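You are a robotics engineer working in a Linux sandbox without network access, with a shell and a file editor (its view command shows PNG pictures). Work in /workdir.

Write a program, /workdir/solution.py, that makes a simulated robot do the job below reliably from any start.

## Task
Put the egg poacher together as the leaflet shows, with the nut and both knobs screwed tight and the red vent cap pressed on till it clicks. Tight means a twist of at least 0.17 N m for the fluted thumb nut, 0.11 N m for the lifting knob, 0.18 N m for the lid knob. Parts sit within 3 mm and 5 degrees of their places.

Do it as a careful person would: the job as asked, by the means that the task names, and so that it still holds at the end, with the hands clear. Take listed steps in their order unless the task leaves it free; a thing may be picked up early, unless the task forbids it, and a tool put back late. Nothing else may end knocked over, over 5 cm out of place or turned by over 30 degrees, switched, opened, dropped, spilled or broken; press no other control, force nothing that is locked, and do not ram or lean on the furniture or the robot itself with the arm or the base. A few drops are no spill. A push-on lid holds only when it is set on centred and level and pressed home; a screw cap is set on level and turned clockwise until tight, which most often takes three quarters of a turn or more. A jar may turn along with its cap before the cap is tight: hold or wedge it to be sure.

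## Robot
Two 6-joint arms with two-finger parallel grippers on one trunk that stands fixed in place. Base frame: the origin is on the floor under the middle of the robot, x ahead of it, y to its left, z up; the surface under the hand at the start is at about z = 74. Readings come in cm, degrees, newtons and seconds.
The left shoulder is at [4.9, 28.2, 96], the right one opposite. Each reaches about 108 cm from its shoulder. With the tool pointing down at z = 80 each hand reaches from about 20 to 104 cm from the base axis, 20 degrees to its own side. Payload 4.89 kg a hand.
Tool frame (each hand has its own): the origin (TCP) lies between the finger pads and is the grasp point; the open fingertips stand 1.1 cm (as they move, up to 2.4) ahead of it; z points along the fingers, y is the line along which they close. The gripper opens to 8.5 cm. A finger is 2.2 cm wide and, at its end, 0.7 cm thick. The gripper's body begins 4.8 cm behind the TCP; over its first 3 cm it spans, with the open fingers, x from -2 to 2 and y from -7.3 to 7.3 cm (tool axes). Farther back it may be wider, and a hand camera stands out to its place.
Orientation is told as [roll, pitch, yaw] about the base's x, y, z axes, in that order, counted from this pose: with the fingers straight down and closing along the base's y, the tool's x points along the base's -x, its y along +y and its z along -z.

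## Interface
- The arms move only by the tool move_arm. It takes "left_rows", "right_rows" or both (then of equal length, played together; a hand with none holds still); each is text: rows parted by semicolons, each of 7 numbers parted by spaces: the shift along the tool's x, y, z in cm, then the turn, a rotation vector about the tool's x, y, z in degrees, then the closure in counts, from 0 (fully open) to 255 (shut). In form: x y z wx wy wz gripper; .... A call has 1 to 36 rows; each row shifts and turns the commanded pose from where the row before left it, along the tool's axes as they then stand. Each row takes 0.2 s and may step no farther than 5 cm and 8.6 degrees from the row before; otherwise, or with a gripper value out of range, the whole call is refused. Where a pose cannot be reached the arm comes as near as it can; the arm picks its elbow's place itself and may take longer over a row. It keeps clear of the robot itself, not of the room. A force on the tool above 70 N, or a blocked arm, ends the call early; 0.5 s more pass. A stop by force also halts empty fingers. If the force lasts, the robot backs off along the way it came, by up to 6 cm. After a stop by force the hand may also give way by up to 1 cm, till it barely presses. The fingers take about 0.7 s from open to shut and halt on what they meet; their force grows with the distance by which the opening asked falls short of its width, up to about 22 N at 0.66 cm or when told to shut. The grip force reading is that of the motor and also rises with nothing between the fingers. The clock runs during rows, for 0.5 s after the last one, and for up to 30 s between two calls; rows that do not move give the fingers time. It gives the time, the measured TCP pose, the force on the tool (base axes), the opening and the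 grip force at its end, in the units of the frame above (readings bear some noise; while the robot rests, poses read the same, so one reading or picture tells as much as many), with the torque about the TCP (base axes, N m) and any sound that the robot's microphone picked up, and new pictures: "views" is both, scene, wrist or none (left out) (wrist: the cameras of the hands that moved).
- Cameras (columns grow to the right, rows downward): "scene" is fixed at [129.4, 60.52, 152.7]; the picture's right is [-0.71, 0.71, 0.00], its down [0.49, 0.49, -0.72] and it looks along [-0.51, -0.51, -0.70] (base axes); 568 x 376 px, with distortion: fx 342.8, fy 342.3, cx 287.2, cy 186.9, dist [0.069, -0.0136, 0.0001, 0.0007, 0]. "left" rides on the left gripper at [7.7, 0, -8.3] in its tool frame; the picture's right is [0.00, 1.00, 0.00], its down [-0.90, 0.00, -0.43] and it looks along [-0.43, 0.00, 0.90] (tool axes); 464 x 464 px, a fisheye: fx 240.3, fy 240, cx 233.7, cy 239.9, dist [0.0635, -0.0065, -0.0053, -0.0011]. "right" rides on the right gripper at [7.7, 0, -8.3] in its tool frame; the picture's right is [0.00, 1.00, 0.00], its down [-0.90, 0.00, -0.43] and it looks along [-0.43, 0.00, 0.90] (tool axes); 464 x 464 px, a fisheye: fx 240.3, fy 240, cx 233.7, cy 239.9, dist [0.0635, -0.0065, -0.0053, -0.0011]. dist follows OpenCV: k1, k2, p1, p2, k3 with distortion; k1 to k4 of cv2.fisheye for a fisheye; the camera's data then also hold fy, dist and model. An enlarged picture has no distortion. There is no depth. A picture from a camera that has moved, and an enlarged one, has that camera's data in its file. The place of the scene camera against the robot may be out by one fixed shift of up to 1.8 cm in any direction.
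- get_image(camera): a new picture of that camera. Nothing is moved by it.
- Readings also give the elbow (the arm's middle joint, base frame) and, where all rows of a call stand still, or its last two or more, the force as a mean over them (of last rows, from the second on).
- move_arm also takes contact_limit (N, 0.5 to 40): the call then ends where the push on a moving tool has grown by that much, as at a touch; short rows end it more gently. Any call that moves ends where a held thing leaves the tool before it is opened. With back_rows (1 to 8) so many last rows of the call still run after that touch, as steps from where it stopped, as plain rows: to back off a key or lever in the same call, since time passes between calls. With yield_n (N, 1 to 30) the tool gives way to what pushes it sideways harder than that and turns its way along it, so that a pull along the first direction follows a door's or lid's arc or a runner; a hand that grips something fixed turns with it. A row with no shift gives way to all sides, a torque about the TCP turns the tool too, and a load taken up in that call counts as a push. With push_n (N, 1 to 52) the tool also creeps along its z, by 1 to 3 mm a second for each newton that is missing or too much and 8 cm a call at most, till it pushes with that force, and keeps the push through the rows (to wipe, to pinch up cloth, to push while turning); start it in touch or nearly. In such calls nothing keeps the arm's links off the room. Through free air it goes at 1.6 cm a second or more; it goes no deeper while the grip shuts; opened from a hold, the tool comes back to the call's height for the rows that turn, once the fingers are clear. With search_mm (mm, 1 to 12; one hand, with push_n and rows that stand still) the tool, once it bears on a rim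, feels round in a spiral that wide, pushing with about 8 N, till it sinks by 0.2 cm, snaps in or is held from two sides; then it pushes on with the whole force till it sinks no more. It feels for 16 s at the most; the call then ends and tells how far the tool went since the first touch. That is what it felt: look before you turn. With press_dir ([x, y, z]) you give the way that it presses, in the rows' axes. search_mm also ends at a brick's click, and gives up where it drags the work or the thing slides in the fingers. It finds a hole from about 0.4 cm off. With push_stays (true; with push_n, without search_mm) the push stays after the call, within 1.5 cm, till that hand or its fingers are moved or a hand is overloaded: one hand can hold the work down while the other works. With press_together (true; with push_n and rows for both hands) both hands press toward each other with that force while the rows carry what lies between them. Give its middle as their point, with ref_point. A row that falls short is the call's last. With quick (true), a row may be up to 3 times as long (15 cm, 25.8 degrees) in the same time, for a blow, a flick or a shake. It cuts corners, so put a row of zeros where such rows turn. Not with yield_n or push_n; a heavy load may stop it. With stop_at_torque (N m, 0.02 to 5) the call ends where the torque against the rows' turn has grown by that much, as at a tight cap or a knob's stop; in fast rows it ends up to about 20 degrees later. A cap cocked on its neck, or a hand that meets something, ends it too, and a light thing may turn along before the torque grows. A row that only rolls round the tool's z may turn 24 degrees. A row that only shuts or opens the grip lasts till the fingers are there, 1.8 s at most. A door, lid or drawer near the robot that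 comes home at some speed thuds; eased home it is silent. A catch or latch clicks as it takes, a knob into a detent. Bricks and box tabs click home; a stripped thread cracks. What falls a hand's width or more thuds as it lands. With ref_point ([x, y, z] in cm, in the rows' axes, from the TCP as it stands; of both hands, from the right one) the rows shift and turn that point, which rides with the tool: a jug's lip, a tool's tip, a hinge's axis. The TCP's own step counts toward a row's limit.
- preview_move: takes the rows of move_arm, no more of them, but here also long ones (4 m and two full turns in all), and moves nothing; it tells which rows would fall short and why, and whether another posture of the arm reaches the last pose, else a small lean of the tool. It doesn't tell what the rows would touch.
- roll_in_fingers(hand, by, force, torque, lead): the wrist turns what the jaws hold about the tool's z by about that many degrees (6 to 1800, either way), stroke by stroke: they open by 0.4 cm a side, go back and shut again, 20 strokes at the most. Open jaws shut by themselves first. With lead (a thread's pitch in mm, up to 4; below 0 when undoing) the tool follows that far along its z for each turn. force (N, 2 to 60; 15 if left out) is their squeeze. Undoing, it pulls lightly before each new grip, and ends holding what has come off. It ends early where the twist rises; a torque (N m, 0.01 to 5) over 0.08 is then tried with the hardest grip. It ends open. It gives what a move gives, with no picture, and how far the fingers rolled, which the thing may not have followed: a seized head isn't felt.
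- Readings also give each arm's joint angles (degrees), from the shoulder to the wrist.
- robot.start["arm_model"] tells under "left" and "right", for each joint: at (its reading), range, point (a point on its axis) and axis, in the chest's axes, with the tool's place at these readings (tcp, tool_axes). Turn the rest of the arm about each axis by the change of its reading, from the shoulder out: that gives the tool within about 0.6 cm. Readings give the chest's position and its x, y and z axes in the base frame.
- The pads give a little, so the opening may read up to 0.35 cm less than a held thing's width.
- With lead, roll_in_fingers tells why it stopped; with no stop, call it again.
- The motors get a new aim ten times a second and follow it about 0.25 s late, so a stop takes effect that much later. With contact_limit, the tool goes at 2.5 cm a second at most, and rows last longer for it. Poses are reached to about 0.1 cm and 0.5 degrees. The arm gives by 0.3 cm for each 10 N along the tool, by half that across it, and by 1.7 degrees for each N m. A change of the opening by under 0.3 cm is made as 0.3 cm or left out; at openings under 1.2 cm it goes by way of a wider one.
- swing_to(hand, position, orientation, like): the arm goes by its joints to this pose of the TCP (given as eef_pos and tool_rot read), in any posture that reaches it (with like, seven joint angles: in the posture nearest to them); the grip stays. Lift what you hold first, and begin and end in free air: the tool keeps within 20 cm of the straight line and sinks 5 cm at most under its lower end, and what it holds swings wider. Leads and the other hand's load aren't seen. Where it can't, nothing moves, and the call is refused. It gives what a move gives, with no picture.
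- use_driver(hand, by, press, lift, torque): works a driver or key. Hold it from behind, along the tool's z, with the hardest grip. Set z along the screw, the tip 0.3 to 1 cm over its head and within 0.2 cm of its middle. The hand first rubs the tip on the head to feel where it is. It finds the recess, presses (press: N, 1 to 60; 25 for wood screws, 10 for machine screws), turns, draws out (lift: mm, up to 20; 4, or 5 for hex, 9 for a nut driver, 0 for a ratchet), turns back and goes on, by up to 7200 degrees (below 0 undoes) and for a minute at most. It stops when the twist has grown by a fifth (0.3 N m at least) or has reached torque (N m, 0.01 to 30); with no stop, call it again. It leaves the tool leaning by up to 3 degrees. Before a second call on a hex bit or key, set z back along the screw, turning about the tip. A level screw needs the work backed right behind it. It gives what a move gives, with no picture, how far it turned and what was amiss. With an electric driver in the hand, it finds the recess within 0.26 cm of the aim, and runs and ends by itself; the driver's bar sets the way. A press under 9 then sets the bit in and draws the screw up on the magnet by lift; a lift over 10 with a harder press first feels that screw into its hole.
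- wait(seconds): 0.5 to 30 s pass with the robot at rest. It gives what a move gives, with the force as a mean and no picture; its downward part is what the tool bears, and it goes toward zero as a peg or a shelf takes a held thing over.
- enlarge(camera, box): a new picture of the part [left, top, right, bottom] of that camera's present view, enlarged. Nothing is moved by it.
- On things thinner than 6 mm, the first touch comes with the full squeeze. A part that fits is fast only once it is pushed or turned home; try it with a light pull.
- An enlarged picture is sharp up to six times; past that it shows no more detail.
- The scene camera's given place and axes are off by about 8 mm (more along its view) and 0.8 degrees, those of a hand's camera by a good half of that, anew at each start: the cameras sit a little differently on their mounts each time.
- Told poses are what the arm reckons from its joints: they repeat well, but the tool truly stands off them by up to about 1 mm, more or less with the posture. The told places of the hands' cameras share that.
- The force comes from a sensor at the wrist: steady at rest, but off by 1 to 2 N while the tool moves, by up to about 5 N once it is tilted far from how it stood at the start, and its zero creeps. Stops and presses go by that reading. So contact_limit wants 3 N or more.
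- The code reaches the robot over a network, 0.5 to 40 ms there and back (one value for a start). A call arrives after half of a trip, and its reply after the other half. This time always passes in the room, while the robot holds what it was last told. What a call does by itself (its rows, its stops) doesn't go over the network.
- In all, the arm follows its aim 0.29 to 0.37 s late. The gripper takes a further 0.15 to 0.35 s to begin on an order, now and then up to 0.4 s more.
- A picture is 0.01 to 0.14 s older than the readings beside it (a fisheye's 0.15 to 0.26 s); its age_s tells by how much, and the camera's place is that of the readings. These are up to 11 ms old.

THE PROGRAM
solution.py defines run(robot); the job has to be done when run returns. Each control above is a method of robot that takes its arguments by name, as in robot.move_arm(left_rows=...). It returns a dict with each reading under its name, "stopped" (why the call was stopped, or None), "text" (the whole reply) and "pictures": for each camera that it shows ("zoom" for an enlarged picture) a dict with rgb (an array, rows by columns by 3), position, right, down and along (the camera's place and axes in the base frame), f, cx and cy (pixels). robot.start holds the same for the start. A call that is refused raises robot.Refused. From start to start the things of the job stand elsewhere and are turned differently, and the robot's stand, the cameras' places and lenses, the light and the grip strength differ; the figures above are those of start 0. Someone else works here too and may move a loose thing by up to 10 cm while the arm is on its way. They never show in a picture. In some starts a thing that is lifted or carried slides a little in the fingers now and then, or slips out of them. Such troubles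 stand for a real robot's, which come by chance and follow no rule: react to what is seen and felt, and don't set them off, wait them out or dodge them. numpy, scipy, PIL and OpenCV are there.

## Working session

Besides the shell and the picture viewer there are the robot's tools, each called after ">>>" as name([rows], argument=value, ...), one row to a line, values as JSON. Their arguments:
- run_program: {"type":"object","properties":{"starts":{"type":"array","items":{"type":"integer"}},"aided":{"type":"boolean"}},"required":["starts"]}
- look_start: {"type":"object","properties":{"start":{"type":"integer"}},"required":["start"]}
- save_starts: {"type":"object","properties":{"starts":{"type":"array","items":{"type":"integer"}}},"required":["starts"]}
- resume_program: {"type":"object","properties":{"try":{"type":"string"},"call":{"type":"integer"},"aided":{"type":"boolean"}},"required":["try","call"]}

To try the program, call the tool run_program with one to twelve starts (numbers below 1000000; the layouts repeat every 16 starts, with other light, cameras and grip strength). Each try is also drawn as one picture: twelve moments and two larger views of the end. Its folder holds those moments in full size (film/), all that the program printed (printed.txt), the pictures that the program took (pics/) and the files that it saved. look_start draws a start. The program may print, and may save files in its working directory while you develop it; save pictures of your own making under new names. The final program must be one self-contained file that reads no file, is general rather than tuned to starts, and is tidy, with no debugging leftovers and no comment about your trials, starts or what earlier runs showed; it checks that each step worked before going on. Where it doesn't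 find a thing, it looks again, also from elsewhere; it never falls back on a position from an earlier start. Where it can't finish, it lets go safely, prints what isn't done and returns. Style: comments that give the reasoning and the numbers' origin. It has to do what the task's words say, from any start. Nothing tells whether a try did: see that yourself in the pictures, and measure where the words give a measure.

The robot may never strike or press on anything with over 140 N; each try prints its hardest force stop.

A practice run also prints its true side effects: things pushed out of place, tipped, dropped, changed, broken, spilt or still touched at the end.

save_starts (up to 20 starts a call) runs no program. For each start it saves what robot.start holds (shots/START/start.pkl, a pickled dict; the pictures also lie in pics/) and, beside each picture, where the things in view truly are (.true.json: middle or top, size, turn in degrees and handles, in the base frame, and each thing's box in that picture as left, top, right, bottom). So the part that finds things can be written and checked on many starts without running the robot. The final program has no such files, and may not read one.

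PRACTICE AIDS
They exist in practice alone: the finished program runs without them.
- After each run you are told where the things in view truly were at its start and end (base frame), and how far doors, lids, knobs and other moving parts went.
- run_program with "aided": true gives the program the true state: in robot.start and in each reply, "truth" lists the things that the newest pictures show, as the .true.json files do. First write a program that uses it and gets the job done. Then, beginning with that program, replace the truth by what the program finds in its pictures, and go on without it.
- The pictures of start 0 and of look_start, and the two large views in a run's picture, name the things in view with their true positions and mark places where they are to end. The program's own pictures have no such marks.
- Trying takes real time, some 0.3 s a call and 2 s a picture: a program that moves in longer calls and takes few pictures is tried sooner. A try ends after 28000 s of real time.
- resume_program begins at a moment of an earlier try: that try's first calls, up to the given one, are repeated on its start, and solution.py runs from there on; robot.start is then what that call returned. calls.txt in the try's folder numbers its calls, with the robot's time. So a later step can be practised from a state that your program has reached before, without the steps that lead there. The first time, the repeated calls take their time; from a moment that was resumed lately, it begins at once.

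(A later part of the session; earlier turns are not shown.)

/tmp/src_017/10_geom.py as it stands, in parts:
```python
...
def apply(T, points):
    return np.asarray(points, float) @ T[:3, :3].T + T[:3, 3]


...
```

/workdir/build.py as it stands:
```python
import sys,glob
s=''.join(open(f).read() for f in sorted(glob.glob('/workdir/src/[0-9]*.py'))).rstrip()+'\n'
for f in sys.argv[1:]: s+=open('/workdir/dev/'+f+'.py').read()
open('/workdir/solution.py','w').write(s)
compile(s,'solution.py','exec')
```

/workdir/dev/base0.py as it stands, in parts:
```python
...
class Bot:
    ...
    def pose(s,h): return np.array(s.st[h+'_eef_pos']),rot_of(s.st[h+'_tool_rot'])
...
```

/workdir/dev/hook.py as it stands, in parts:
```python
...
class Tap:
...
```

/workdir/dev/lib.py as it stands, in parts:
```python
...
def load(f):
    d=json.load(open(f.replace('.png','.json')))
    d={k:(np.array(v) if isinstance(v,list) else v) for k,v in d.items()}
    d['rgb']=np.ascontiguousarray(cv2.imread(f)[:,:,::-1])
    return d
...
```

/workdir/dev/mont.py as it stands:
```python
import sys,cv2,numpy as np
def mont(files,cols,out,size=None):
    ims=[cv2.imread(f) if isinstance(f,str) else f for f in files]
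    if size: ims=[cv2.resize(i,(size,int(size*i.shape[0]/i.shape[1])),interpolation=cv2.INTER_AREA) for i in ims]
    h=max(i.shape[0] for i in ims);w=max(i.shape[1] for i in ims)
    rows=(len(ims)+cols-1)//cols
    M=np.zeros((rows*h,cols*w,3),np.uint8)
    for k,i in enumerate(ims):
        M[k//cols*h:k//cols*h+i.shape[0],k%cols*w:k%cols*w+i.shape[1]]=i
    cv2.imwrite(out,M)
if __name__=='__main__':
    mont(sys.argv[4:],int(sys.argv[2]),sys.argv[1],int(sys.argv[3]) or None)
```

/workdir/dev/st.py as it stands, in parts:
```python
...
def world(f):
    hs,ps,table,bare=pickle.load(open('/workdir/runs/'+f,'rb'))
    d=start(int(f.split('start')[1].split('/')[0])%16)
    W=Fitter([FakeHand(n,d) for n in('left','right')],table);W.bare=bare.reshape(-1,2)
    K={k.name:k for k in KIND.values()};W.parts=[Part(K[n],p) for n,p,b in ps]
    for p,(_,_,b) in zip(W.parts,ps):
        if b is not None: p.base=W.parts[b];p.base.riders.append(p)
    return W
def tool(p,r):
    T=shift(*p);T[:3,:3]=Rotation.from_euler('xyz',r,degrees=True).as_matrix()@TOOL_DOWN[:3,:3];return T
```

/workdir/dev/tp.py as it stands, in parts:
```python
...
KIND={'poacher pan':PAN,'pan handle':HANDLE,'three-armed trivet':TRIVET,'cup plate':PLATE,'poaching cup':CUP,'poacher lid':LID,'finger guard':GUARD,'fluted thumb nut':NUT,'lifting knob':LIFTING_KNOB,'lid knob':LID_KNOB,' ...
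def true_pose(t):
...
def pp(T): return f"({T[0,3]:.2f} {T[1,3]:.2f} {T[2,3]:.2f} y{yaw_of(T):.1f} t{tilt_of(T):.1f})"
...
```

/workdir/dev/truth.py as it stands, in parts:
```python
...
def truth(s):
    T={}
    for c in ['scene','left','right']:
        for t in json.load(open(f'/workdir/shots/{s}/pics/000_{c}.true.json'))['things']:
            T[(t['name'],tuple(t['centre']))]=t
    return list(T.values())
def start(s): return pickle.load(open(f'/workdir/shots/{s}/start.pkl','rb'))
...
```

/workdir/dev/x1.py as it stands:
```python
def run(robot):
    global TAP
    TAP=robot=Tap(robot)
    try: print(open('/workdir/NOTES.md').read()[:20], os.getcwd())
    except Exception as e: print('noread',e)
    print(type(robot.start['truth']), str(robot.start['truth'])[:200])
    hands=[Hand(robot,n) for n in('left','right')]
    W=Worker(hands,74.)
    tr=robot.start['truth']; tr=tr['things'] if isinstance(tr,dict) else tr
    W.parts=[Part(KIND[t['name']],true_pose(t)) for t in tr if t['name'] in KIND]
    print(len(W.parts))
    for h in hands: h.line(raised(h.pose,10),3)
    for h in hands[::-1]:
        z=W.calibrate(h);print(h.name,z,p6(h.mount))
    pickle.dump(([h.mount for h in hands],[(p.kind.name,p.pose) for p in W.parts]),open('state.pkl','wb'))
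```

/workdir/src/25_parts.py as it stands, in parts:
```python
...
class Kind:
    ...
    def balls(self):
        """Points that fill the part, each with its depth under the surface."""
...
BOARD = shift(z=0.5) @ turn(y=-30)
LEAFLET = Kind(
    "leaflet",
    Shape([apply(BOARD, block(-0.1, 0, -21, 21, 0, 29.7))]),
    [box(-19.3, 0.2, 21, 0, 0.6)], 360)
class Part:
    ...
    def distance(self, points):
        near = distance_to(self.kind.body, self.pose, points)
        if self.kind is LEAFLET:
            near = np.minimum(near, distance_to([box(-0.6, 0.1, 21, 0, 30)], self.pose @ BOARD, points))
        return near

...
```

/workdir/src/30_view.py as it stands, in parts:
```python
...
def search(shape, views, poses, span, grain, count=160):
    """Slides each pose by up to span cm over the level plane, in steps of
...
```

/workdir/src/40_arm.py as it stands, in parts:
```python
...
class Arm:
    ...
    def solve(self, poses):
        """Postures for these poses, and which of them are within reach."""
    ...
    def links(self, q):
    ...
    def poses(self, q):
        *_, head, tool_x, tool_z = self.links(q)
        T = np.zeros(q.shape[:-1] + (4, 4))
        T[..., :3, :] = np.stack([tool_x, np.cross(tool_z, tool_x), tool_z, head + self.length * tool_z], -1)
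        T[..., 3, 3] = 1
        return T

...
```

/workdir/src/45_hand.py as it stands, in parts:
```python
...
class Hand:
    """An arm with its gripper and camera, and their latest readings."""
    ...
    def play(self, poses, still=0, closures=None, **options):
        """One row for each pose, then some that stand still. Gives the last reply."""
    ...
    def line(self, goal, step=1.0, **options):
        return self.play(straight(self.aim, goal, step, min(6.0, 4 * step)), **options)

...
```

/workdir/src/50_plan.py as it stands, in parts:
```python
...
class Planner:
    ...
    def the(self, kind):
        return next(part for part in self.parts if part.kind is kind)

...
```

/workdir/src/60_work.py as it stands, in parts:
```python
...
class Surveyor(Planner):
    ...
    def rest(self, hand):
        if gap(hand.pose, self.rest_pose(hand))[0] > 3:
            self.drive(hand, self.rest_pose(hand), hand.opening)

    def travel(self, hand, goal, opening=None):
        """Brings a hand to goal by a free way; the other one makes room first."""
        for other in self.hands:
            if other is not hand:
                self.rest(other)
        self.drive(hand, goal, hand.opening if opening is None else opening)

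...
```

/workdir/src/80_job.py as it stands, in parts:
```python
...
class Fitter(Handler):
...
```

View /workdir/pics/m.png

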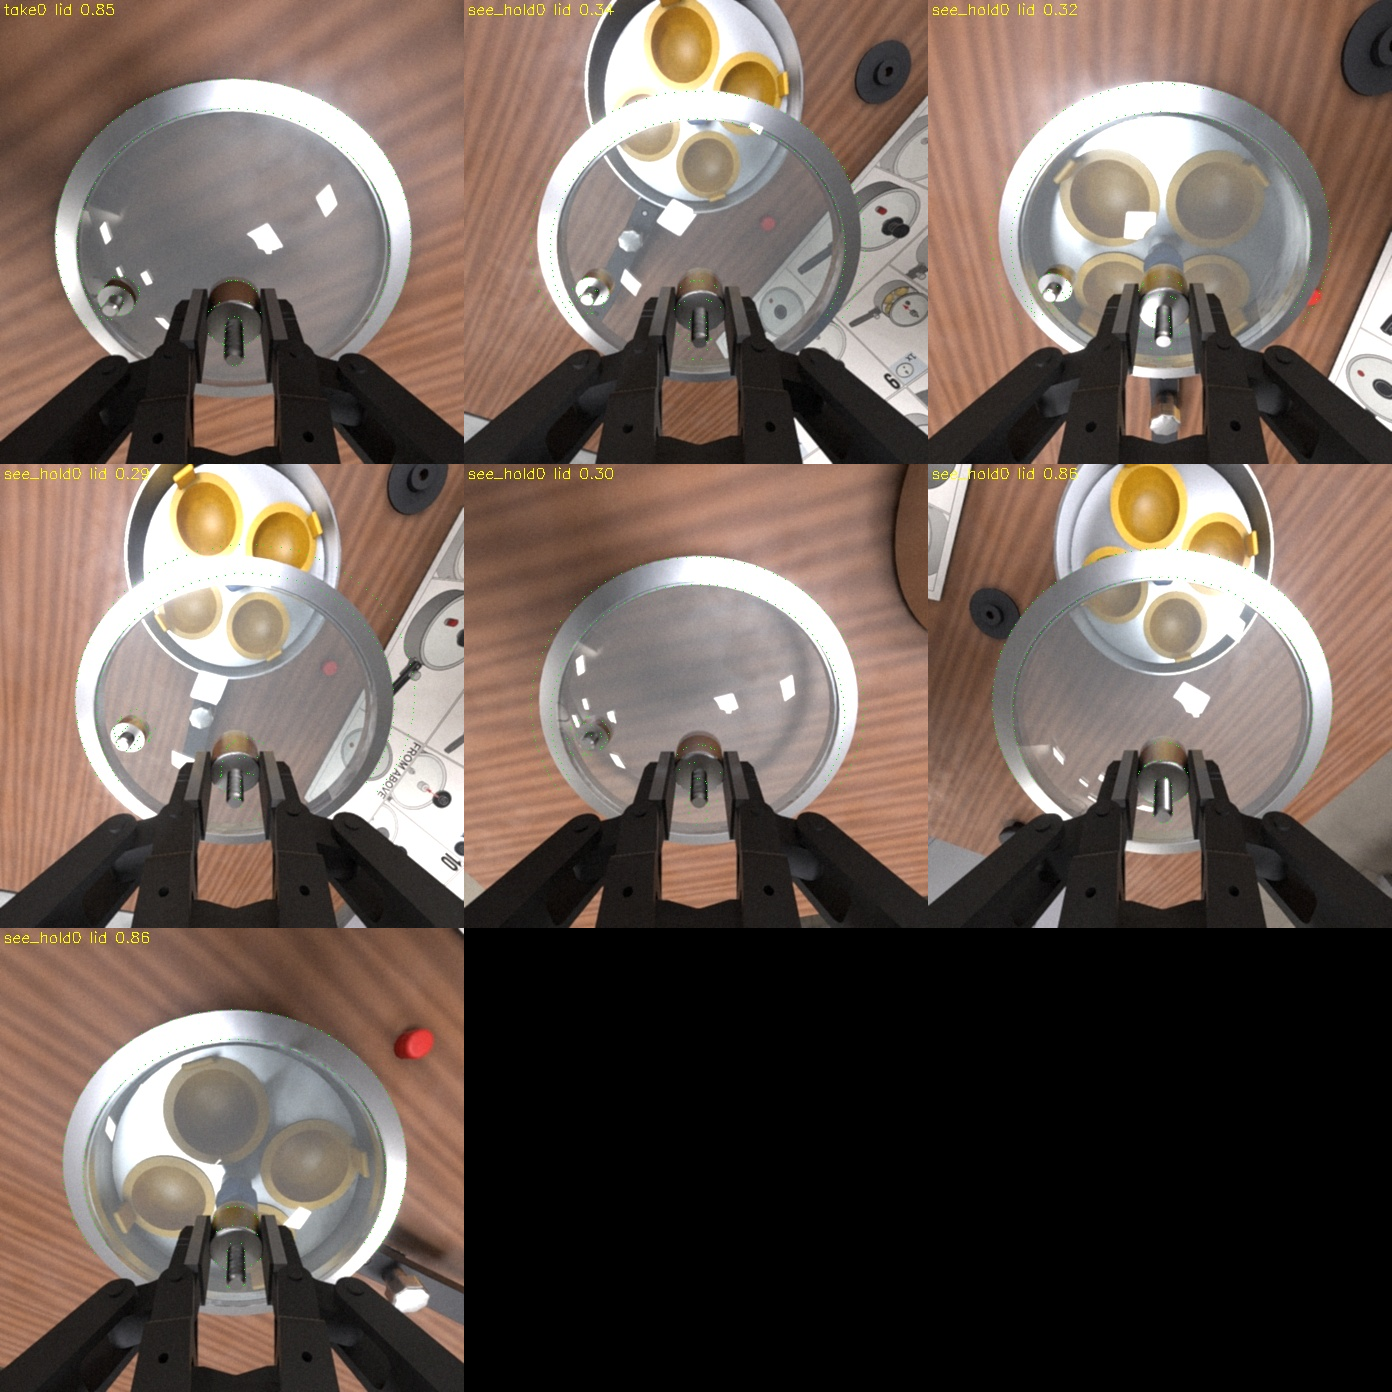

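```bash
cd /workdir; for d in runs/01[5-9]*; do n=$(grep -c "left the tool" $d/log.txt); t=$(grep -c "^TAKE" $d/log.txt); s=$(grep "^slid" $d/log.txt | awk '$2=="inf"||$2+0>0.3' | wc -l); l=$(grep -c "leant on" $d/log.txt); echo "$(basename $d) takes $t drops $n slides $s leant $l"; done; grep -h -B1 "leant on" runs/019*/log.txt | cut -c1-260; ls runs/019_start45; tail -5 runs/019_start45/calls.txt | cut -c1-200
```

```text
015_start16 takes 0 drops 0 slides 0 leant 0
015_start17 takes 0 drops 0 slides 0 leant 0
015_start18 takes 0 drops 0 slides 0 leant 0
015_start19 takes 0 drops 0 slides 0 leant 0
016_start19 takes 0 drops 0 slides 0 leant 0
016_start20 takes 0 drops 0 slides 0 leant 0
016_start21 takes 0 drops 0 slides 0 leant 0
016_start22 takes 0 drops 0 slides 0 leant 0
016_start23 takes 0 drops 0 slides 0 leant 0
016_start24 takes 0 drops 0 slides 0 leant 0
016_start25 takes 0 drops 0 slides 0 leant 0
016_start26 takes 0 drops 0 slides 0 leant 0
016_start27 takes 0 drops 0 slides 0 leant 0
016_start29 takes 0 drops 0 slides 0 leant 0
016_start31 takes 0 drops 0 slides 0 leant 0
017_start28 takes 6 drops 0 slides 0 leant 0
017_start30 takes 8 drops 0 slides 0 leant 0
018_start32 takes 7 drops 0 slides 0 leant 0
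018_start33 takes 6 drops 0 slides 0 leant 0
018_start34 takes 1 drops 0 slides 0 leant 0
018_start35 takes 7 drops 0 slides 0 leant 0
018_start36 takes 20 drops 0 slides 0 leant 22
018_start46 takes 14 drops 0 slides 0 leant 0
019_start37 takes 23 drops 2 slides 9 leant 2
019_start38 takes 13 drops 0 slides 0 leant 2
019_start43 takes 2 drops 0 slides 4 leant 0
019_start45 takes 19 drops 4 slides 2 leant 0
  #444 t864.3 move_arm9 {'contact_limit': 6.0} l p[100.22 29.36 77.57] r[-0.2 -17.1 6.1] F[0.5 0.6 -1.0] T[-0.05 0.01 0.02] op8.52 
  #445 t865.4 move_arm2  l p[100.21 29.2 77.36] r[-0.2 -17.1 6.1] F[0.7 0.8 -0.5] T[-0.07 0.05 -0.01] op8.52 the left upper arm leant on something, up to 8 N
--
TAKE cup (100.39 29.28 73.99 y50.9 t0.0) left cost 0.9 width 6.8 fits False
  #446 t867.9 move_arm7  l p[98.42 29.06 82.1] r[0.1 -21.7 6.0] F[1.2 0.2 -1.5] T[0.04 0.06 0.02] op8.52 the left upper arm leant on something, up to 4 N
--
  #388 t760.4 move_arm2  r p[96.01 -8.72 80.58] r[-0.2 -36.9 40.1] F[-2.2 -0.4 -1.6] T[0.13 -0.32 -0.11] op3.0 
  #389 t762.9 move_arm9 {'contact_limit': 6.0} r p[97.93 -7.21 77.5] r[-0.3 -37.0 40.1] F[-2.2 -0.6 -1.2] T[0.13 -0.27 -0.09] op3.0 the right upper arm leant on something, up to 15 N
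  #390 t765.0 move_arm7  r p[95.57 -9.04 81.18] r[0.3 -36.9 39.7] F[-2.2 -0.2 -1.4] T[0.11 -0.28 -0.15] op3.0 the right upper arm leant on something, up to 15 N
calls.txt
film
film.png
log.txt
ov_055_take0.jpg
ov_059_take0.jpg
ov_062_see_hold0.jpg
ov_067_put_down0.jpg
ov_069_take0.jpg
ov_073_take0.jpg
ov_076_see_hold0.jpg
ov_078_insert0.jpg
ov_078_insert1.jpg
ov_082_see_hold0.jpg
ov_086_inspect0.jpg
ov_087_inspect0.jpg
ov_089_take0.jpg
ov_093_take0.jpg
ov_096_see_hold0.jpg
ov_098_insert0.jpg
ov_098_insert1.jpg
ov_182_inspect0.jpg
ov_183_inspect0.jpg
ov_185_take0.jpg
ov_189_take0.jpg
ov_192_see_hold0.jpg
ov_194_insert0.jpg
ov_194_insert1.jpg
ov_197_see_hold0.jpg
ov_201_inspect0.jpg
ov_202_inspect0.jpg
ov_205_take0.jpg
ov_209_take0.jpg
ov_212_see_hold0.jpg
ov_214_insert0.jpg
ov_214_insert1.jpg
ov_217_see_hold0.jpg
ov_221_inspect0.jpg
ov_222_inspect0.jpg
ov_223_inspect0.jpg
ov_226_take0.jpg
ov_230_take0.jpg
ov_233_see_hold0.jpg
ov_235_insert0.jpg
ov_235_insert1.jpg
ov_291_inspect0.jpg
ov_292_inspect0.jpg
ov_293_inspect0.jpg
ov_304_inspect0.jpg
ov_305_inspect0.jpg
ov_306_inspect0.jpg
ov_308_take0.jpg
ov_312_take0.jpg
ov_315_see_hold0.jpg
ov_317_insert0.jpg
ov_317_insert1.jpg
ov_320_see_hold0.jpg
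ov_324_inspect0.jpg
ov_325_inspect0.jpg
ov_326_inspect0.jpg
ov_337_inspect0.jpg
ov_338_inspect0.jpg
ov_339_inspect0.jpg
ov_341_take0.jpg
ov_345_take0.jpg
ov_350_find_again0.jpg
ov_352_take0.jpg
ov_356_take0.jpg
ov_359_see_hold0.jpg
ov_361_insert0.jpg
ov_361_insert1.jpg
ov_364_see_hold0.jpg
ov_368_inspect0.jpg
ov_369_inspect0.jpg
ov_370_inspect0.jpg
ov_372_take0.jpg
ov_376_take0.jpg
ov_379_see_hold0.jpg
ov_381_insert0.jpg
ov_381_insert1.jpg
ov_384_see_hold0.jpg
ov_388_inspect0.jpg
ov_389_inspect0.jpg
ov_390_inspect0.jpg
ov_392_take0.jpg
ov_396_take0.jpg
ov_399_see_hold0.jpg
ov_401_insert0.jpg
ov_401_insert1.jpg
ov_405_see_hold0.jpg
ov_409_inspect0.jpg
ov_410_inspect0.jpg
ov_411_inspect0.jpg
ov_414_take0.jpg
ov_418_take0.jpg
ov_421_see_hold0.jpg
ov_423_insert0.jpg
ov_423_insert1.jpg
ov_427_see_hold0.jpg
ov_430_see_hold0.jpg
ov_432_insert0.jpg
ov_432_insert1.jpg
ov_436_see_hold0.jpg
ov_440_inspect0.jpg
ov_442_take0.jpg
ov_446_take0.jpg
ov_449_see_hold0.jpg
ov_451_insert0.jpg
ov_451_insert1.jpg
ov_457_inspect0.jpg
ov_458_inspect0.jpg
ov_460_take0.jpg
ov_464_take0.jpg
ov_467_see_hold0.jpg
ov_469_insert0.jpg
ov_469_insert1.jpg
ov_508_inspect0.jpg
ov_509_inspect0.jpg
ov_520_inspect0.jpg
ov_521_inspect0.jpg
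ov_523_take0.jpg
ov_527_take0.jpg
ov_534_find_again0.jpg
ov_537_take0.jpg
ov_541_take0.jpg
ov_544_see_hold0.jpg
ov_546_insert0.jpg
ov_546_insert1.jpg
ov_561_inspect0.jpg
ov_562_inspect0.jpg
ov_565_find_again0.jpg
ov_568_take0.jpg
ov_571_find_again0.jpg
ov_574_find_again0.jpg
ov_577_find_again0.jpg
ov_579_take0.jpg
ov_585_find_again0.jpg
ov_587_take0.jpg
pics
printed.txt
solution.py
state_183.pkl
state_202.pkl
state_223.pkl
state_306.pkl
state_339.pkl
state_350.pkl
state_370.pkl
state_390.pkl
state_411.pkl
state_440.pkl
state_458.pkl
state_521.pkl
state_53.pkl
state_534.pkl
state_565.pkl
state_577.pkl
state_585.pkl
state_87.pkl
584 1133.9 s get_image
585 1133.9 s enlarge
586 1139.0 s move_arm
587 1139.0 s enlarge
588 1145.4 s move_arm
```

```bash
cd /workdir; cat dev/st.py dev/lib.py dev/truth.py; for r in 019_start37 019_start38 018_start36; do grep SURVEY runs/$r/log.txt | cut -c1-90; done; grep "leant on" runs/018_start36/log.txt | sed 's/{.*}//' | cut -c1-200 | head -8
```

```text
from tp import *
import pickle
def world(f):
    hs,ps,table,bare=pickle.load(open('/workdir/runs/'+f,'rb'))
    d=start(int(f.split('start')[1].split('/')[0])%16)
    W=Fitter([FakeHand(n,d) for n in('left','right')],table);W.bare=bare.reshape(-1,2)
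    K={k.name:k for k in KIND.values()};W.parts=[Part(K[n],p) for n,p,b in ps]
    for p,(_,_,b) in zip(W.parts,ps):
        if b is not None: p.base=W.parts[b];p.base.riders.append(p)
    return W
def tool(p,r):
    T=shift(*p);T[:3,:3]=Rotation.from_euler('xyz',r,degrees=True).as_matrix()@TOOL_DOWN[:3,:3];return T
import sys,glob,json,os
sys.path.insert(0,'/workdir/dev')
for f in sorted(glob.glob('/workdir/src/[0-8]*.py')): exec(compile(open(f).read(),f,'exec'))
from mont import mont
from scipy.spatial import cKDTree
def load(f):
    d=json.load(open(f.replace('.png','.json')))
    d={k:(np.array(v) if isinstance(v,list) else v) for k,v in d.items()}
    d['rgb']=np.ascontiguousarray(cv2.imread(f)[:,:,::-1])
    return d
def draw(view,items,gain=1.3,col=(0,255,0),count=500):
    im=cv2.convertScaleAbs(np.ascontiguousarray(view.rgb[:,:,::-1]),alpha=gain)
    for shape,pose in items:
        p,uv,n=view.outline(shape,pose,count)
        for u in uv: 
            im[int(round(u[1])),int(round(u[0]))]=col
    return im
def fitdims(make,par,free,views,pose,sigma=ANY_HEIGHT,mount=None,reaches=(14,10,7,5,4,3,3,2.5),sp=0.3):
    par=dict(par);first=pose;p0=dict(par)
    for reach in reaches:
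        sh=make(**par);pert=[make(**{**par,k:par[k]+0.01}) for k in free]
        O=[];W=[];J=[]
        for v in views:
            if mount is not None: v.pose=v.told@mount
            o,w,a,b=edge_terms(sh,v,pose,reach)
            if not len(o): continue
            pts,uv,n=v.outline(sh,pose,400)
            eye=apply(inv(pose),v.pose[:3,3]);cols=[]
            for s2 in pert:
                q,al=s2.edge_points(eye,0.01);d,i=cKDTree(q).query(pts)
                cols.append(np.where(d<0.03,((v.pixels(apply(pose,q[i]))-uv)*n).sum(1)/0.01,0))
            O.append(o);W.append(w);J.append(np.c_[a,b,np.array(cols).T.reshape(len(o),-1)])
        O,W,J=map(np.concatenate,(O,W,J))
        sg=np.r_[sigma,[0.5 if mount is not None else 1e-5]*6,[sp]*len(free)]
        st=robust_step(O,W,J,reach,sg,np.r_[six_of(inv(first)@pose),six_of(mount) if mount is not None else np.zeros(6),[par[k]-p0[k] for k in free]])
        pose=pose@nudge(st[:6])
        if mount is not None: mount=mount@nudge(st[6:12])
        for k,d in zip(free,st[12:]): par[k]+=d
    print({k:round(float(par[k]),3) for k in free},'pose',pose[:3,3].round(3),round(yaw_of(pose),2),'share',np.mean(W*(abs(O)<1.3)).round(2),'med',np.median(abs(O[W>.5])).round(2), '' if mount is None else six_of(mount).round(3))
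    return par,pose,mount
import json,pickle,numpy as np
def truth(s):
    T={}
    for c in ['scene','left','right']:
        for t in json.load(open(f'/workdir/shots/{s}/pics/000_{c}.true.json'))['things']:
            T[(t['name'],tuple(t['centre']))]=t
    return list(T.values())
def start(s): return pickle.load(open(f'/workdir/shots/{s}/start.pkl','rb'))
SH={'poacher pan':'pan','pan handle':'handle','three-armed trivet':'trivet','cup plate':'plate','poaching cup':'cup','poacher lid':'lid','finger guard':'guard','fluted thumb nut':'nut','lifting knob':'lift','lid knob':'knob','vent cap':'cap','leaflet':'leaflet'}
SURVEY table 73.99 leaflet(58.60 4.00 73.99 y-0.0 t0.0); plate(52.61 -33.50 73.99 y-0.0 t0
SURVEY table 73.98 leaflet(55.40 -6.00 73.98 y-0.0 t0.0); plate(55.13 -43.04 73.98 y32.8 t
SURVEY table 73.96 leaflet(50.40 7.40 73.96 y-0.0 t0.0); plate(42.85 -29.55 73.96 y56.2 t0
  #490 t965.5 move_arm8  r p[88.36 0.45 77.61] r[0.1 -6.5 13.2] F[0.1 0.5 0.9] T[-0.09 0.02 0.01] op3.4 the right upper arm leant on something, up to 61 N | hardest press of base, trunk or arm so far:
  #491 t967.5 move_arm3  r p[88.66 0.34 79.21] r[0.0 -6.8 12.9] F[-0.4 0.8 -0.4] T[-0.13 -0.07 -0.02] op3.4 the right upper arm leant on something, up to 75 N | hardest press of base, trunk or arm so 
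  #492 t969.3 move_arm5  r p[87.85 0.07 81.83] r[-0.1 -6.0 12.9] F[-0.1 0.4 -0.1] T[-0.07 -0.02 -0.02] op3.4 the right upper arm leant on something, up to 38 N | hardest press of base, trunk or arm so
  #495 t972.9 move_arm8  r p[88.3 0.4 77.61] r[-0.1 -6.4 11.3] F[0.1 0.5 0.0] T[-0.08 0.02 0.0] op3.4 the right upper arm leant on something, up to 61 N | hardest press of base, trunk or arm so far: 7
  #496 t974.9 move_arm3  r p[88.7 0.38 79.26] r[-0.1 -7.1 11.3] F[0.1 0.4 -0.7] T[-0.05 0.0 -0.01] op3.4 the right upper arm leant on something, up to 72 N | hardest press of base, trunk or arm so far
  #497 t977.5 move_arm9  r p[87.96 -0.06 81.82] r[0.1 -6.0 26.4] F[-0.6 0.6 -0.4] T[-0.1 -0.09 -0.02] op3.4 the right upper arm leant on something, up to 37 N | hardest press of base, trunk or arm so 
  #500 t981.1 move_arm8  r p[88.4 0.4 77.59] r[-0.1 -6.4 27.9] F[0.4 0.3 0.4] T[-0.06 0.05 0.01] op3.4 the right upper arm leant on something, up to 55 N | hardest press of base, trunk or arm so far: 
  #501 t982.4 move_arm3  r p[88.38 0.26 76.89] r[-0.1 -6.5 28.0] F[-0.1 0.5 0.9] T[-0.09 -0.03 0.0] op3.4 the right upper arm leant on something, up to 59 N | hardest press of base, trunk or arm so fa
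```

```bash
cd /workdir/dev; cat > c2.py <<'EOF'
from st import *
C=[('019_start37','left',[100.21,29.2,77.36],[-0.2,-17.1,6.1]),('019_start37','left',[100.22,29.36,77.57],[-0.2,-17.1,6.1]),
('019_start38','right',[97.93,-7.21,77.5],[-0.3,-37.0,40.1]),('018_start36','right',[88.36,0.45,77.61],[0.1,-6.5,13.2]),('018_start36','right',[88.66,0.34,79.21],[0,-6.8,12.9])]
for r,hn,p,rot in C:
    f=sorted(glob.glob(f'/workdir/runs/{r}/state_*.pkl'))[0].split('runs/')[1]
    W=world(f);h=W.hands[hn=='right'];q,ok=h.arm.solve(tool(p,rot))
    L=W.the(LEAFLET);n=int(r.split('start')[1])
    tl=[t for t in truth(n%16) if t['name']=='leaflet'][0]
    pts,rad=h.arm.balls(q);d=L.distance(pts)-rad;k=d.argmin()
    d2=Part(LEAFLET,true_pose(tl)).distance(pts)-rad
    left,bend,wrist,head,_,_=h.arm.links(q)
    print(r,np.degrees(q).round(1),'room',d.min().round(2),'true',d2.min().round(2),k,pts[k].round(1),'bend',bend.round(1),'sh',h.arm.shoulder.round(1),pp(L.pose),pp(true_pose(tl)),tl['size'] if 'size' in tl else '',tl['foot_top_z'])
    print('   top edge',apply(L.pose@BOARD,[(0,-21,29.7),(0,21,29.7)]).round(1).tolist())
for s in (37,38,36):
    print(s, start(s%16)['chest position'], start(s%16)['arm_model']['left']['point'][0])
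EOF
python3 c2.py; ls ../shots
```

```text
019_start37 [ -0.1  71.3  36.5 -17.    1.6   5.9] room 1.01 true 1.02 73 [ 41.8  24.  104.4] bend [ 46.3  42.  109.6] sh [ 6. 42. 96.] (58.60 4.00 73.99 y-0.0 t0.0) (58.65 4.00 74.00 y-0.0 t0.0) [42.0, 19.3, 26.5] [74.0, 100.5]
   top edge [[43.8, -17.0, 100.2], [43.8, 25.0, 100.2]]
019_start37 [  0.1  71.2  36.6 -17.    1.6   5.8] room 1.11 true 1.12 73 [ 41.8  24.  104.5] bend [ 46.2  42.  109.7] sh [ 6. 42. 96.] (58.60 4.00 73.99 y-0.0 t0.0) (58.65 4.00 74.00 y-0.0 t0.0) [42.0, 19.3, 26.5] [74.0, 100.5]
   top edge [[43.8, -17.0, 100.2], [43.8, 25.0, 100.2]]
019_start38 [  8.4  71.6  45.7 -32.8  18.2  26.2] room 0.44 true 0.45 55 [ 40.  -26.9 104.2] bend [ 45.9 -36.1 109.4] sh [  6. -42.  96.] (55.40 -6.00 73.98 y-0.0 t0.0) (55.55 -5.90 74.00 y-0.0 t0.0) [42.0, 19.3, 26.5] [74.0, 100.5]
   top edge [[40.6, -27.0, 100.2], [40.6, 15.0, 100.2]]
018_start36 [19.1 73.  28.5 -6.5 -0.6 -5.9] room -0.16 true -0.22 73 [ 34.2 -13.2 103.3] bend [ 44.4 -28.7 108.4] sh [  6. -42.  96.] (50.40 7.40 73.96 y-0.0 t0.0) (50.35 7.30 74.00 y-0.0 t0.0) [42.0, 19.3, 26.5] [74.0, 100.5]
   top edge [[35.6, -13.6, 100.2], [35.6, 28.4, 100.2]]
018_start36 [19.  72.5 27.3 -6.8 -0.7 -6.1] room 0.13 true 0.08 73 [ 34.2 -13.2 103.7] bend [ 44.3 -28.8 108.8] sh [  6. -42.  96.] (50.40 7.40 73.96 y-0.0 t0.0) (50.35 7.30 74.00 y-0.0 t0.0) [42.0, 19.3, 26.5] [74.0, 100.5]
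   top edge [[35.6, -13.6, 100.2], [35.6, 28.4, 100.2]]
37 [-0.01, 0.0, 95.99] [6.0, 42.0, 0.0]
38 [0.0, -0.0, 95.98] [6.0, 42.0, 0.0]
36 [-0.01, 0.0, 95.99] [6.0, 42.0, 0.0]
0
1
10
11
12
13
14
15
2
3
4
5
6
7
8
9
```

>>> save_starts(starts=[36,37,38])

```text
shots/36: start.pkl, pics/000_scene.true.json, pics/000_right.true.json, pics/000_left.true.json
shots/37: start.pkl, pics/000_scene.true.json, pics/000_right.true.json, pics/000_left.true.json
shots/38: start.pkl, pics/000_scene.true.json, pics/000_right.true.json, pics/000_left.true.json
```

```bash
cd /workdir/dev; cat > c3.py <<'EOF'
from st import *
for s in (5,37,38,36):
    d=start(s);print(s,d['chest position'],d['chest axes'],[t['centre'] for t in truth(s) if t['name']=='leaflet'])
d=start(37)
for n in ('left',):
    m=d['arm_model'][n]
    for k in range(7): print(m['at'][k],m['range'][k],m['point'][k],m['axis'][k])
    print(d[n+'_elbow'])
EOF
python3 c3.py; grep -n "^44[3-6] " ../runs/019_start37/calls.txt; ls ../runs/019_start37/film ../runs/018_start36/film; ls ../runs/019_start37/pics | head -3
```

```text
5 [-0.01, 0.0, 95.99] [[1.0, -0.0002, 0.0], [0.0002, 1.0, 0.0], [0.0, 0.0, 1.0]] [[49.1, 4.0, 87.3]]
37 [0.0, 0.01, 95.99] [[1.0, -0.0002, 0.0], [0.0002, 1.0, 0.0], [0.0, 0.0, 1.0]] [[49.1, 4.0, 87.3]]
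38 [-0.0, 0.0, 96.0] [[1.0, -0.0002, 0.0], [0.0002, 1.0, 0.0], [0.0, 0.0, 1.0]] [[46.0, -5.9, 87.3]]
36 [-0.01, -0.0, 95.99] [[1.0, 0.0, 0.0], [0.0, 1.0, 0.0], [0.0, 0.0, 1.0]] [[40.8, 7.3, 87.3]]
5.56 [-170.0, 170.0] [6.0, 42.0, 0.0] [0.0, 0.0, -1.0]
14.85 [-95.0, 112.0] [4.66, 28.26, 0.0] [0.0969, 0.9953, 0.0]
0.0 [0.0, 0.0] [4.66, 28.26, 0.0] [0.0, 0.0, 0.0]
94.2 [2.0, 164.0] [16.77, 40.25, 41.08] [0.0969, 0.9953, 0.0]
109.08 [-66.0, 273.0] [53.65, 36.66, 28.29] [-0.0969, -0.9953, 0.0]
90.01 [-170.0, 170.0] [52.42, 24.02, 28.29] [0.9953, -0.0969, 0.0005]
5.57 [-175.0, 175.0] [62.38, 23.05, 18.29] [-0.0005, -0.0002, 1.0]
[16.79, 40.19, 137.11]
443:443 861.8 s move_arm
444:444 864.3 s move_arm
445:445 865.4 s move_arm
446:446 867.9 s move_arm
../runs/018_start36/film:
00_0s.png
01_41s.png
02_70s.png
03_132s.png
04_175s.png
05_257s.png
06_321s.png
07_453s.png
08_559s.png
09_771s.png
10_903s.png
11_1018s.png

../runs/019_start37/film:
00_0s.png
01_40s.png
02_81s.png
03_158s.png
04_228s.png
05_318s.png
06_450s.png
07_625s.png
08_822s.png
09_1025s.png
10_1199s.png
11_1384s.png
000_left.json
000_left.png
000_right.json
```

```bash
cd /workdir/dev; cat > c4.py <<'EOF'
from st import *
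import re
rows=[]
for d in sorted(glob.glob('/workdir/runs/0[12][0-9]_*')):
    fs=sorted(glob.glob(d+'/state_*.pkl'))
    if not fs: continue
    try: W=world(fs[0].split('runs/')[1])
    except Exception as e: continue
    L=W.the(LEAFLET)
    edge=apply(L.pose@BOARD,[(0,y,29.85) for y in np.linspace(-21,21,169)])
    seen=set()
    for l in open(d+'/log.txt'):
        m=re.search(r' ([lr]) p\[(.*?)\] r\[(.*?)\]',l)
        if not m: continue
        h=W.hands[m[1]=='r'];T=tool(list(map(float,m[2].split())),list(map(float,m[3].split())))
        q,_=h.arm.solve(T)
        if np.degrees(q[1])<66: continue
        left,bend,*_=h.arm.links(q);al=(bend-h.arm.shoulder)/h.arm.upper;bel=np.cross(left,al)
        bel=bel*np.sign(-bel[2])
        e=edge-h.arm.shoulder;a,s,b=e@al,e@left*h.arm.inward,e@bel
        k=np.argmin(np.hypot(b,np.maximum(abs(s-13.8)-3,0)))
        key=(round(np.degrees(q[1])),round(b[k]*2),'leant' in l)
        if key in seen: continue
        seen.add(key)
        f=re.search(r'up to (\d+) N',l)
        rows.append((np.hypot(b[k],max(abs(s[k]-13.8)-3,0)),f"{d[-11:]} {m[1]} lift {np.degrees(q[1]):.1f} elb {np.degrees(q[2]):.0f} along {a[k]:.1f} side {s[k]:.1f} below {b[k]:.2f} {f[1]+'N' if f else ''}",np.degrees(q[1])))
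for r in sorted(rows)[:42]: print(r[1])
print()
for r in sorted(rows,key=lambda r:-r[2])[:10]: print(r[1])
EOF
python3 c4.py
```

```text
019_start43 r lift 70.9 elb 22 along 32.8 side 10.4 below 6.70 
018_start36 r lift 73.0 elb 29 along 36.8 side 17.2 below 6.72 61N
019_start43 r lift 70.8 elb 22 along 32.7 side 10.4 below 6.79 
018_start36 r lift 72.5 elb 27 along 36.7 side 17.2 below 7.03 75N
018_start36 r lift 72.5 elb 27 along 36.7 side 17.2 below 7.09 72N
019_start43 r lift 70.1 elb 19 along 32.7 side 10.2 below 7.19 
018_start46 l lift 67.4 elb 40 along 28.5 side 16.8 below 7.24 
019_start43 r lift 69.8 elb 24 along 32.6 side 10.1 below 7.31 
019_start38 r lift 71.6 elb 46 along 35.9 side 10.5 below 7.36 15N
019_start37 l lift 74.7 elb 27 along 34.6 side 22.5 below 4.96 
019_start37 l lift 71.3 elb 37 along 37.1 side 17.0 below 7.95 8N
018_start36 l lift 68.5 elb 37 along 31.8 side 10.2 below 7.94 
019_start37 l lift 71.2 elb 37 along 37.0 side 17.0 below 8.05 
019_start45 l lift 67.6 elb 41 along 30.0 side 19.2 below 7.73 
018_start36 r lift 70.7 elb 28 along 36.5 side 17.2 below 8.24 
018_start36 r lift 70.5 elb 29 along 36.4 side 17.3 below 8.31 
019_start43 r lift 72.9 elb 32 along 41.7 side 9.3 below 8.23 
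017_start28 l lift 69.5 elb 35 along 34.8 side 17.7 below 8.42 
018_start36 r lift 69.9 elb 29 along 36.3 side 17.2 below 8.73 
018_start36 r lift 69.8 elb 29 along 36.3 side 17.2 below 8.80 38N
017_start30 r lift 66.9 elb 36 along 31.5 side 8.8 below 8.74 
017_start28 l lift 68.7 elb 37 along 34.7 side 17.6 below 8.93 
018_start34 l lift 73.6 elb 19 along 45.1 side 18.9 below 8.73 
018_start36 r lift 69.3 elb 30 along 36.1 side 17.5 below 9.01 38N
018_start36 l lift 66.4 elb 35 along 31.5 side 10.0 below 9.04 
017_start28 l lift 68.3 elb 38 along 34.6 side 17.8 below 9.10 
019_start37 l lift 70.7 elb 33 along 39.3 side 10.4 below 9.18 
019_start37 l lift 70.6 elb 33 along 39.3 side 10.3 below 9.26 
018_start34 l lift 73.2 elb 22 along 45.0 side 19.0 below 9.08 
019_start37 l lift 69.1 elb 43 along 36.8 side 16.9 below 9.39 
019_start37 l lift 70.4 elb 30 along 34.2 side 22.4 below 7.56 
017_start28 l lift 67.8 elb 37 along 34.6 side 17.6 below 9.46 
018_start34 l lift 72.9 elb 21 along 44.9 side 19.0 below 9.34 
019_start37 l lift 69.9 elb 30 along 34.1 side 22.4 below 7.90 
017_start28 l lift 67.3 elb 34 along 34.5 side 17.7 below 9.74 
019_start37 l lift 69.3 elb 31 along 34.0 side 22.4 below 8.19 
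017_start28 l lift 66.6 elb 34 along 34.4 side 17.7 below 10.16 
017_start28 l lift 66.4 elb 34 along 34.3 side 17.7 below 10.25 
019_start38 l lift 71.0 elb 29 along 42.8 side 9.1 below 10.17 
018_start32 l lift 77.6 elb 23 along 34.6 side 26.8 below 3.18 
017_start28 l lift 66.0 elb 35 along 34.2 side 17.8 below 10.50 
018_start32 l lift 76.9 elb 24 along 34.5 side 26.8 below 3.59 

018_start32 l lift 77.6 elb 23 along 34.6 side 26.8 below 3.18 
018_start32 l lift 76.9 elb 24 along 34.5 side 26.8 below 3.59 
018_start32 l lift 76.7 elb 25 along 34.5 side 26.8 below 3.76 
018_start32 l lift 75.9 elb 24 along 34.5 side 26.8 below 4.22 
018_start32 l lift 75.9 elb 24 along 34.5 side 26.7 below 4.25 
019_start37 l lift 74.7 elb 27 along 34.6 side 22.5 below 4.96 
018_start34 l lift 73.6 elb 19 along 45.1 side 18.9 below 8.73 
018_start32 l lift 73.6 elb 26 along 33.8 side 27.4 below 5.47 
018_start32 l lift 73.3 elb 26 along 33.7 side 27.5 below 5.59 
018_start34 l lift 73.2 elb 22 along 45.0 side 19.0 below 9.08 
```

```bash
cd /workdir; cat > dev/x7.py <<'EOF'
def run(robot):
    global TAP
    TAP=robot=Tap(robot)
    hands=[Hand(robot,n) for n in('left','right')]
    W=Fitter(hands,74.)
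    W.parts=[Part(KIND[t['name']],true_pose(t)) for t in robot.start['truth'] if t['name']=='leaflet']
    L=W.parts[0];out=[]
    for h in hands:
        sg=1 if h.name=='right' else -1
        first=True
        for hd in (-12,-8,-4,0,4,8,12,16,20,24,28,33):
            def Q(l): return np.radians([sg*hd,l,24,-40,0,0])
            ls=np.arange(58,84,0.3)
            def room(l):
                p,r=h.arm.balls(Q(l));return (L.distance(p)-r).min()
            rs=np.array([room(l) for l in ls])
            if rs.min()>1.0: continue
            l0=ls[np.argmax(rs<2.2)]
            if first: W.travel(h,h.arm.poses(Q(55)),8.5);first=False
            h.line(h.arm.poses(Q(min(l0-3,62))),2.5);h.line(h.arm.poses(Q(l0)),1.0,still=1)
            for l in np.arange(l0,84,0.3):
                r=h.play([h.arm.poses(Q(l))]);h.arm.spare=0
                if 'leant on' in r['text']:
                    out.append((h.name,r[h.name+'_joint angles'],r[h.name+'_elbow'],h.posture,[x for x in r['text'].split('\n') if 'leant on' in x][0],L.pose));break
            h.line(h.arm.poses(Q(l-2)),0.5);h.line(h.arm.poses(Q(min(l0-3,62))),2.5);h.arm.spare=0
            pickle.dump(out,open('probe.pkl','wb'))
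        W.rest(h)
EOF
python3 build.py hook x7; python3 - <<'EOF'
import json
for s in (36,37,38):
    print([t['name'] for t in json.load(open(f'/workdir/shots/{s}/pics/000_scene.true.json'))['things']][-2:])
EOF
grep -n "truth" dev/x1.py dev/x2.py dev/xl.py | head -5
```

```text
['vent cap', 'leaflet']
['vent cap', 'leaflet']
['vent cap', 'leaflet']
dev/x1.py:6:    print(type(robot.start['truth']), str(robot.start['truth'])[:200])
dev/x1.py:9:    tr=robot.start['truth']; tr=tr['things'] if isinstance(tr,dict) else tr
dev/x2.py:74:    W.parts=[Part(KIND[t['name']],true_pose(t)) for t in robot.start['truth'] if t['name'] in KIND]
```

>>> run_program(starts=[36,37,38], aided=true)

```text
start 36: the program ran to its end; ended at 565 s after 522 calls; force stops 0; side effects: none; picture: runs/021_start36/film.png
truly, at the start (base frame, cm): poacher pan middle [69.0, 7.8, 77.5], turned 90.0 degrees; pan handle middle [80.1, 32.7, 74.8], turned 71.0 degrees; three-armed trivet middle [44.6, 50.2, 76.9], turned 155.0 degrees; cup plate middle [42.7, -29.6, 74.9], turned -124.0 degrees; poaching cup middle [58.8, 26.3, 76.4], turned 134.0 degrees; poaching cup middle [69.1, 25.6, 76.4], turned 92.0 degrees; poaching cup middle [60.8, 41.1, 76.4], turned -98.0 degrees; poaching cup middle [74.4, 49.0, 76.4], turned 25.0 degrees; poacher lid middle [72.5, -19.5, 77.4], turned -30.0 degrees; finger guard middle [62.7, -10.5, 74.6], turned 63.0 degrees; fluted thumb nut middle [88.2, 9.7, 75.2], turned 10.0 degrees; lifting knob middle [66.6, 54.1, 75.2], turned 76.0 degrees; lid knob middle [69.6, -37.5, 75.5], turned -137.0 degrees; vent cap middle [88.5, 0.3, 74.8], turned -129.0 degrees; leaflet middle [40.8, 7.3, 87.3], turned 90.0 degrees
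truly, at the end (base frame, cm): poacher pan middle [69.0, 7.8, 77.5], turned 90.0 degrees; pan handle middle [80.1, 32.7, 74.8], turned 71.0 degrees; three-armed trivet middle [44.6, 50.2, 76.9], turned 155.0 degrees; cup plate middle [42.7, -29.6, 74.9], turned -124.0 degrees; poaching cup middle [58.8, 26.3, 76.4], turned 134.0 degrees; poaching cup middle [69.1, 25.6, 76.4], turned 92.0 degrees; poaching cup middle [60.8, 41.1, 76.4], turned -98.0 degrees; poaching cup middle [74.4, 49.0, 76.4], turned 25.0 degrees; poacher lid middle [72.5, -19.5, 77.4], turned -30.0 degrees; finger guard middle [62.7, -10.5, 74.6], turned 63.0 degrees; fluted thumb nut middle [88.2, 9.7, 75.2], turned 10.0 degrees; lifting knob middle [66.6, 54.1, 75.2], turned 76.0 degrees; lid knob middle [69.6, -37.5, 75.5], turned -137.0 degrees; vent cap middle [88.5, 0.3, 74.8], turned -129.0 degrees

start 37: the program ran to its end; ended at 360 s after 260 calls; force stops 0; side effects: none; picture: runs/021_start37/film.png
truly, at the start (base frame, cm): poacher pan middle [79.0, 2.8, 77.5], turned 90.0 degrees; pan handle middle [90.4, 13.4, 74.8], turned 95.0 degrees; three-armed trivet middle [52.8, 40.3, 76.9], turned 168.0 degrees; cup plate middle [52.8, -33.7, 74.9], turned 90.0 degrees; poaching cup middle [66.4, 18.2, 76.4], turned 168.0 degrees; poaching cup middle [81.8, 21.8, 76.4], turned 8.0 degrees; poaching cup middle [79.6, 49.9, 76.4], turned -145.0 degrees; poaching cup middle [100.4, 29.3, 76.4], turned 51.0 degrees; poacher lid middle [86.5, -25.7, 77.4], turned -30.0 degrees; finger guard middle [64.4, -15.2, 74.6], turned 85.0 degrees; fluted thumb nut middle [101.1, 44.1, 75.2], turned -48.0 degrees; lifting knob middle [84.1, 33.9, 75.2], turned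 -161.0 degrees; lid knob middle [78.0, -47.1, 75.5], turned 80.0 degrees; vent cap middle [64.7, 4.2, 74.8], turned -38.0 degrees; leaflet middle [49.1, 4.0, 87.3], turned 90.0 degrees
truly, at the end (base frame, cm): poacher pan middle [79.0, 2.8, 77.5], turned 90.0 degrees; pan handle middle [90.4, 13.4, 74.8], turned 95.0 degrees; three-armed trivet middle [52.8, 40.3, 76.9], turned 168.0 degrees; cup plate middle [52.8, -33.7, 74.9], turned 90.0 degrees; poaching cup middle [66.4, 18.2, 76.4], turned 168.0 degrees; poaching cup middle [81.8, 21.8, 76.4], turned 8.0 degrees; poaching cup middle [79.6, 49.9, 76.4], turned -145.0 degrees; poaching cup middle [100.4, 29.3, 76.4], turned 51.0 degrees; poacher lid middle [86.5, -25.7, 77.4], turned -30.0 degrees; finger guard middle [64.4, -15.2, 74.6], turned 85.0 degrees; fluted thumb nut middle [101.1, 44.1, 75.2], turned -48.0 degrees; lifting knob middle [84.1, 33.9, 75.2], turned -161.0 degrees; lid knob middle [78.0, -47.1, 75.5], turned 80.0 degrees; vent cap middle [64.7, 4.2, 74.8], turned -38.0 degrees

start 38: the program ran to its end; ended at 431 s after 356 calls; force stops 0; side effects: none; picture: runs/021_start38/film.png
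truly, at the start (base frame, cm): poacher pan middle [76.2, -7.1, 77.5], turned 94.0 degrees; pan handle middle [78.9, 17.1, 74.8], turned -77.0 degrees; three-armed trivet middle [60.2, 42.8, 76.9], turned -159.0 degrees; cup plate middle [55.1, -43.0, 74.9], turned 122.0 degrees; poaching cup middle [62.0, 4.0, 76.4], turned 160.0 degrees; poaching cup middle [93.0, 23.7, 76.4], turned 44.0 degrees; poaching cup middle [64.2, 18.6, 76.4], turned -134.0 degrees; poaching cup middle [90.4, 45.8, 76.4], turned 178.0 degrees; poacher lid middle [84.6, -33.2, 77.4], turned 1.0 degrees; finger guard middle [60.6, -13.2, 74.6], turned 92.0 degrees; fluted thumb nut middle [55.5, 22.1, 75.2], turned -32.0 degrees; lifting knob middle [84.6, 37.9, 75.2], turned -179.0 degrees; lid knob middle [78.6, -49.9, 75.5], turned 25.0 degrees; vent cap middle [98.9, -6.5, 74.8], turned -90.0 degrees; leaflet middle [46.0, -5.9, 87.3], turned 90.0 degrees
truly, at the end (base frame, cm): poacher pan middle [76.2, -7.1, 77.5], turned 94.0 degrees; pan handle middle [78.9, 17.1, 74.8], turned -77.0 degrees; three-armed trivet middle [60.2, 42.8, 76.9], turned -159.0 degrees; cup plate middle [55.1, -43.0, 74.9], turned 122.0 degrees; poaching cup middle [62.0, 4.0, 76.4], turned 160.0 degrees; poaching cup middle [93.0, 23.7, 76.4], turned 44.0 degrees; poaching cup middle [64.2, 18.6, 76.4], turned -134.0 degrees; poaching cup middle [90.4, 45.8, 76.4], turned 178.0 degrees; poacher lid middle [84.6, -33.2, 77.4], turned 1.0 degrees; finger guard middle [60.6, -13.2, 74.6], turned 92.0 degrees; fluted thumb nut middle [55.5, 22.1, 75.2], turned -32.0 degrees; lifting knob middle [84.6, 37.9, 75.2], turned -179.0 degrees; lid knob middle [78.6, -49.9, 75.5], turned 25.0 degrees; vent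 cap middle [98.9, -6.5, 74.8], turned -90.0 degrees; churn paddle middle [60.0, 79.0, 75.5], turned 115.0 degrees
```

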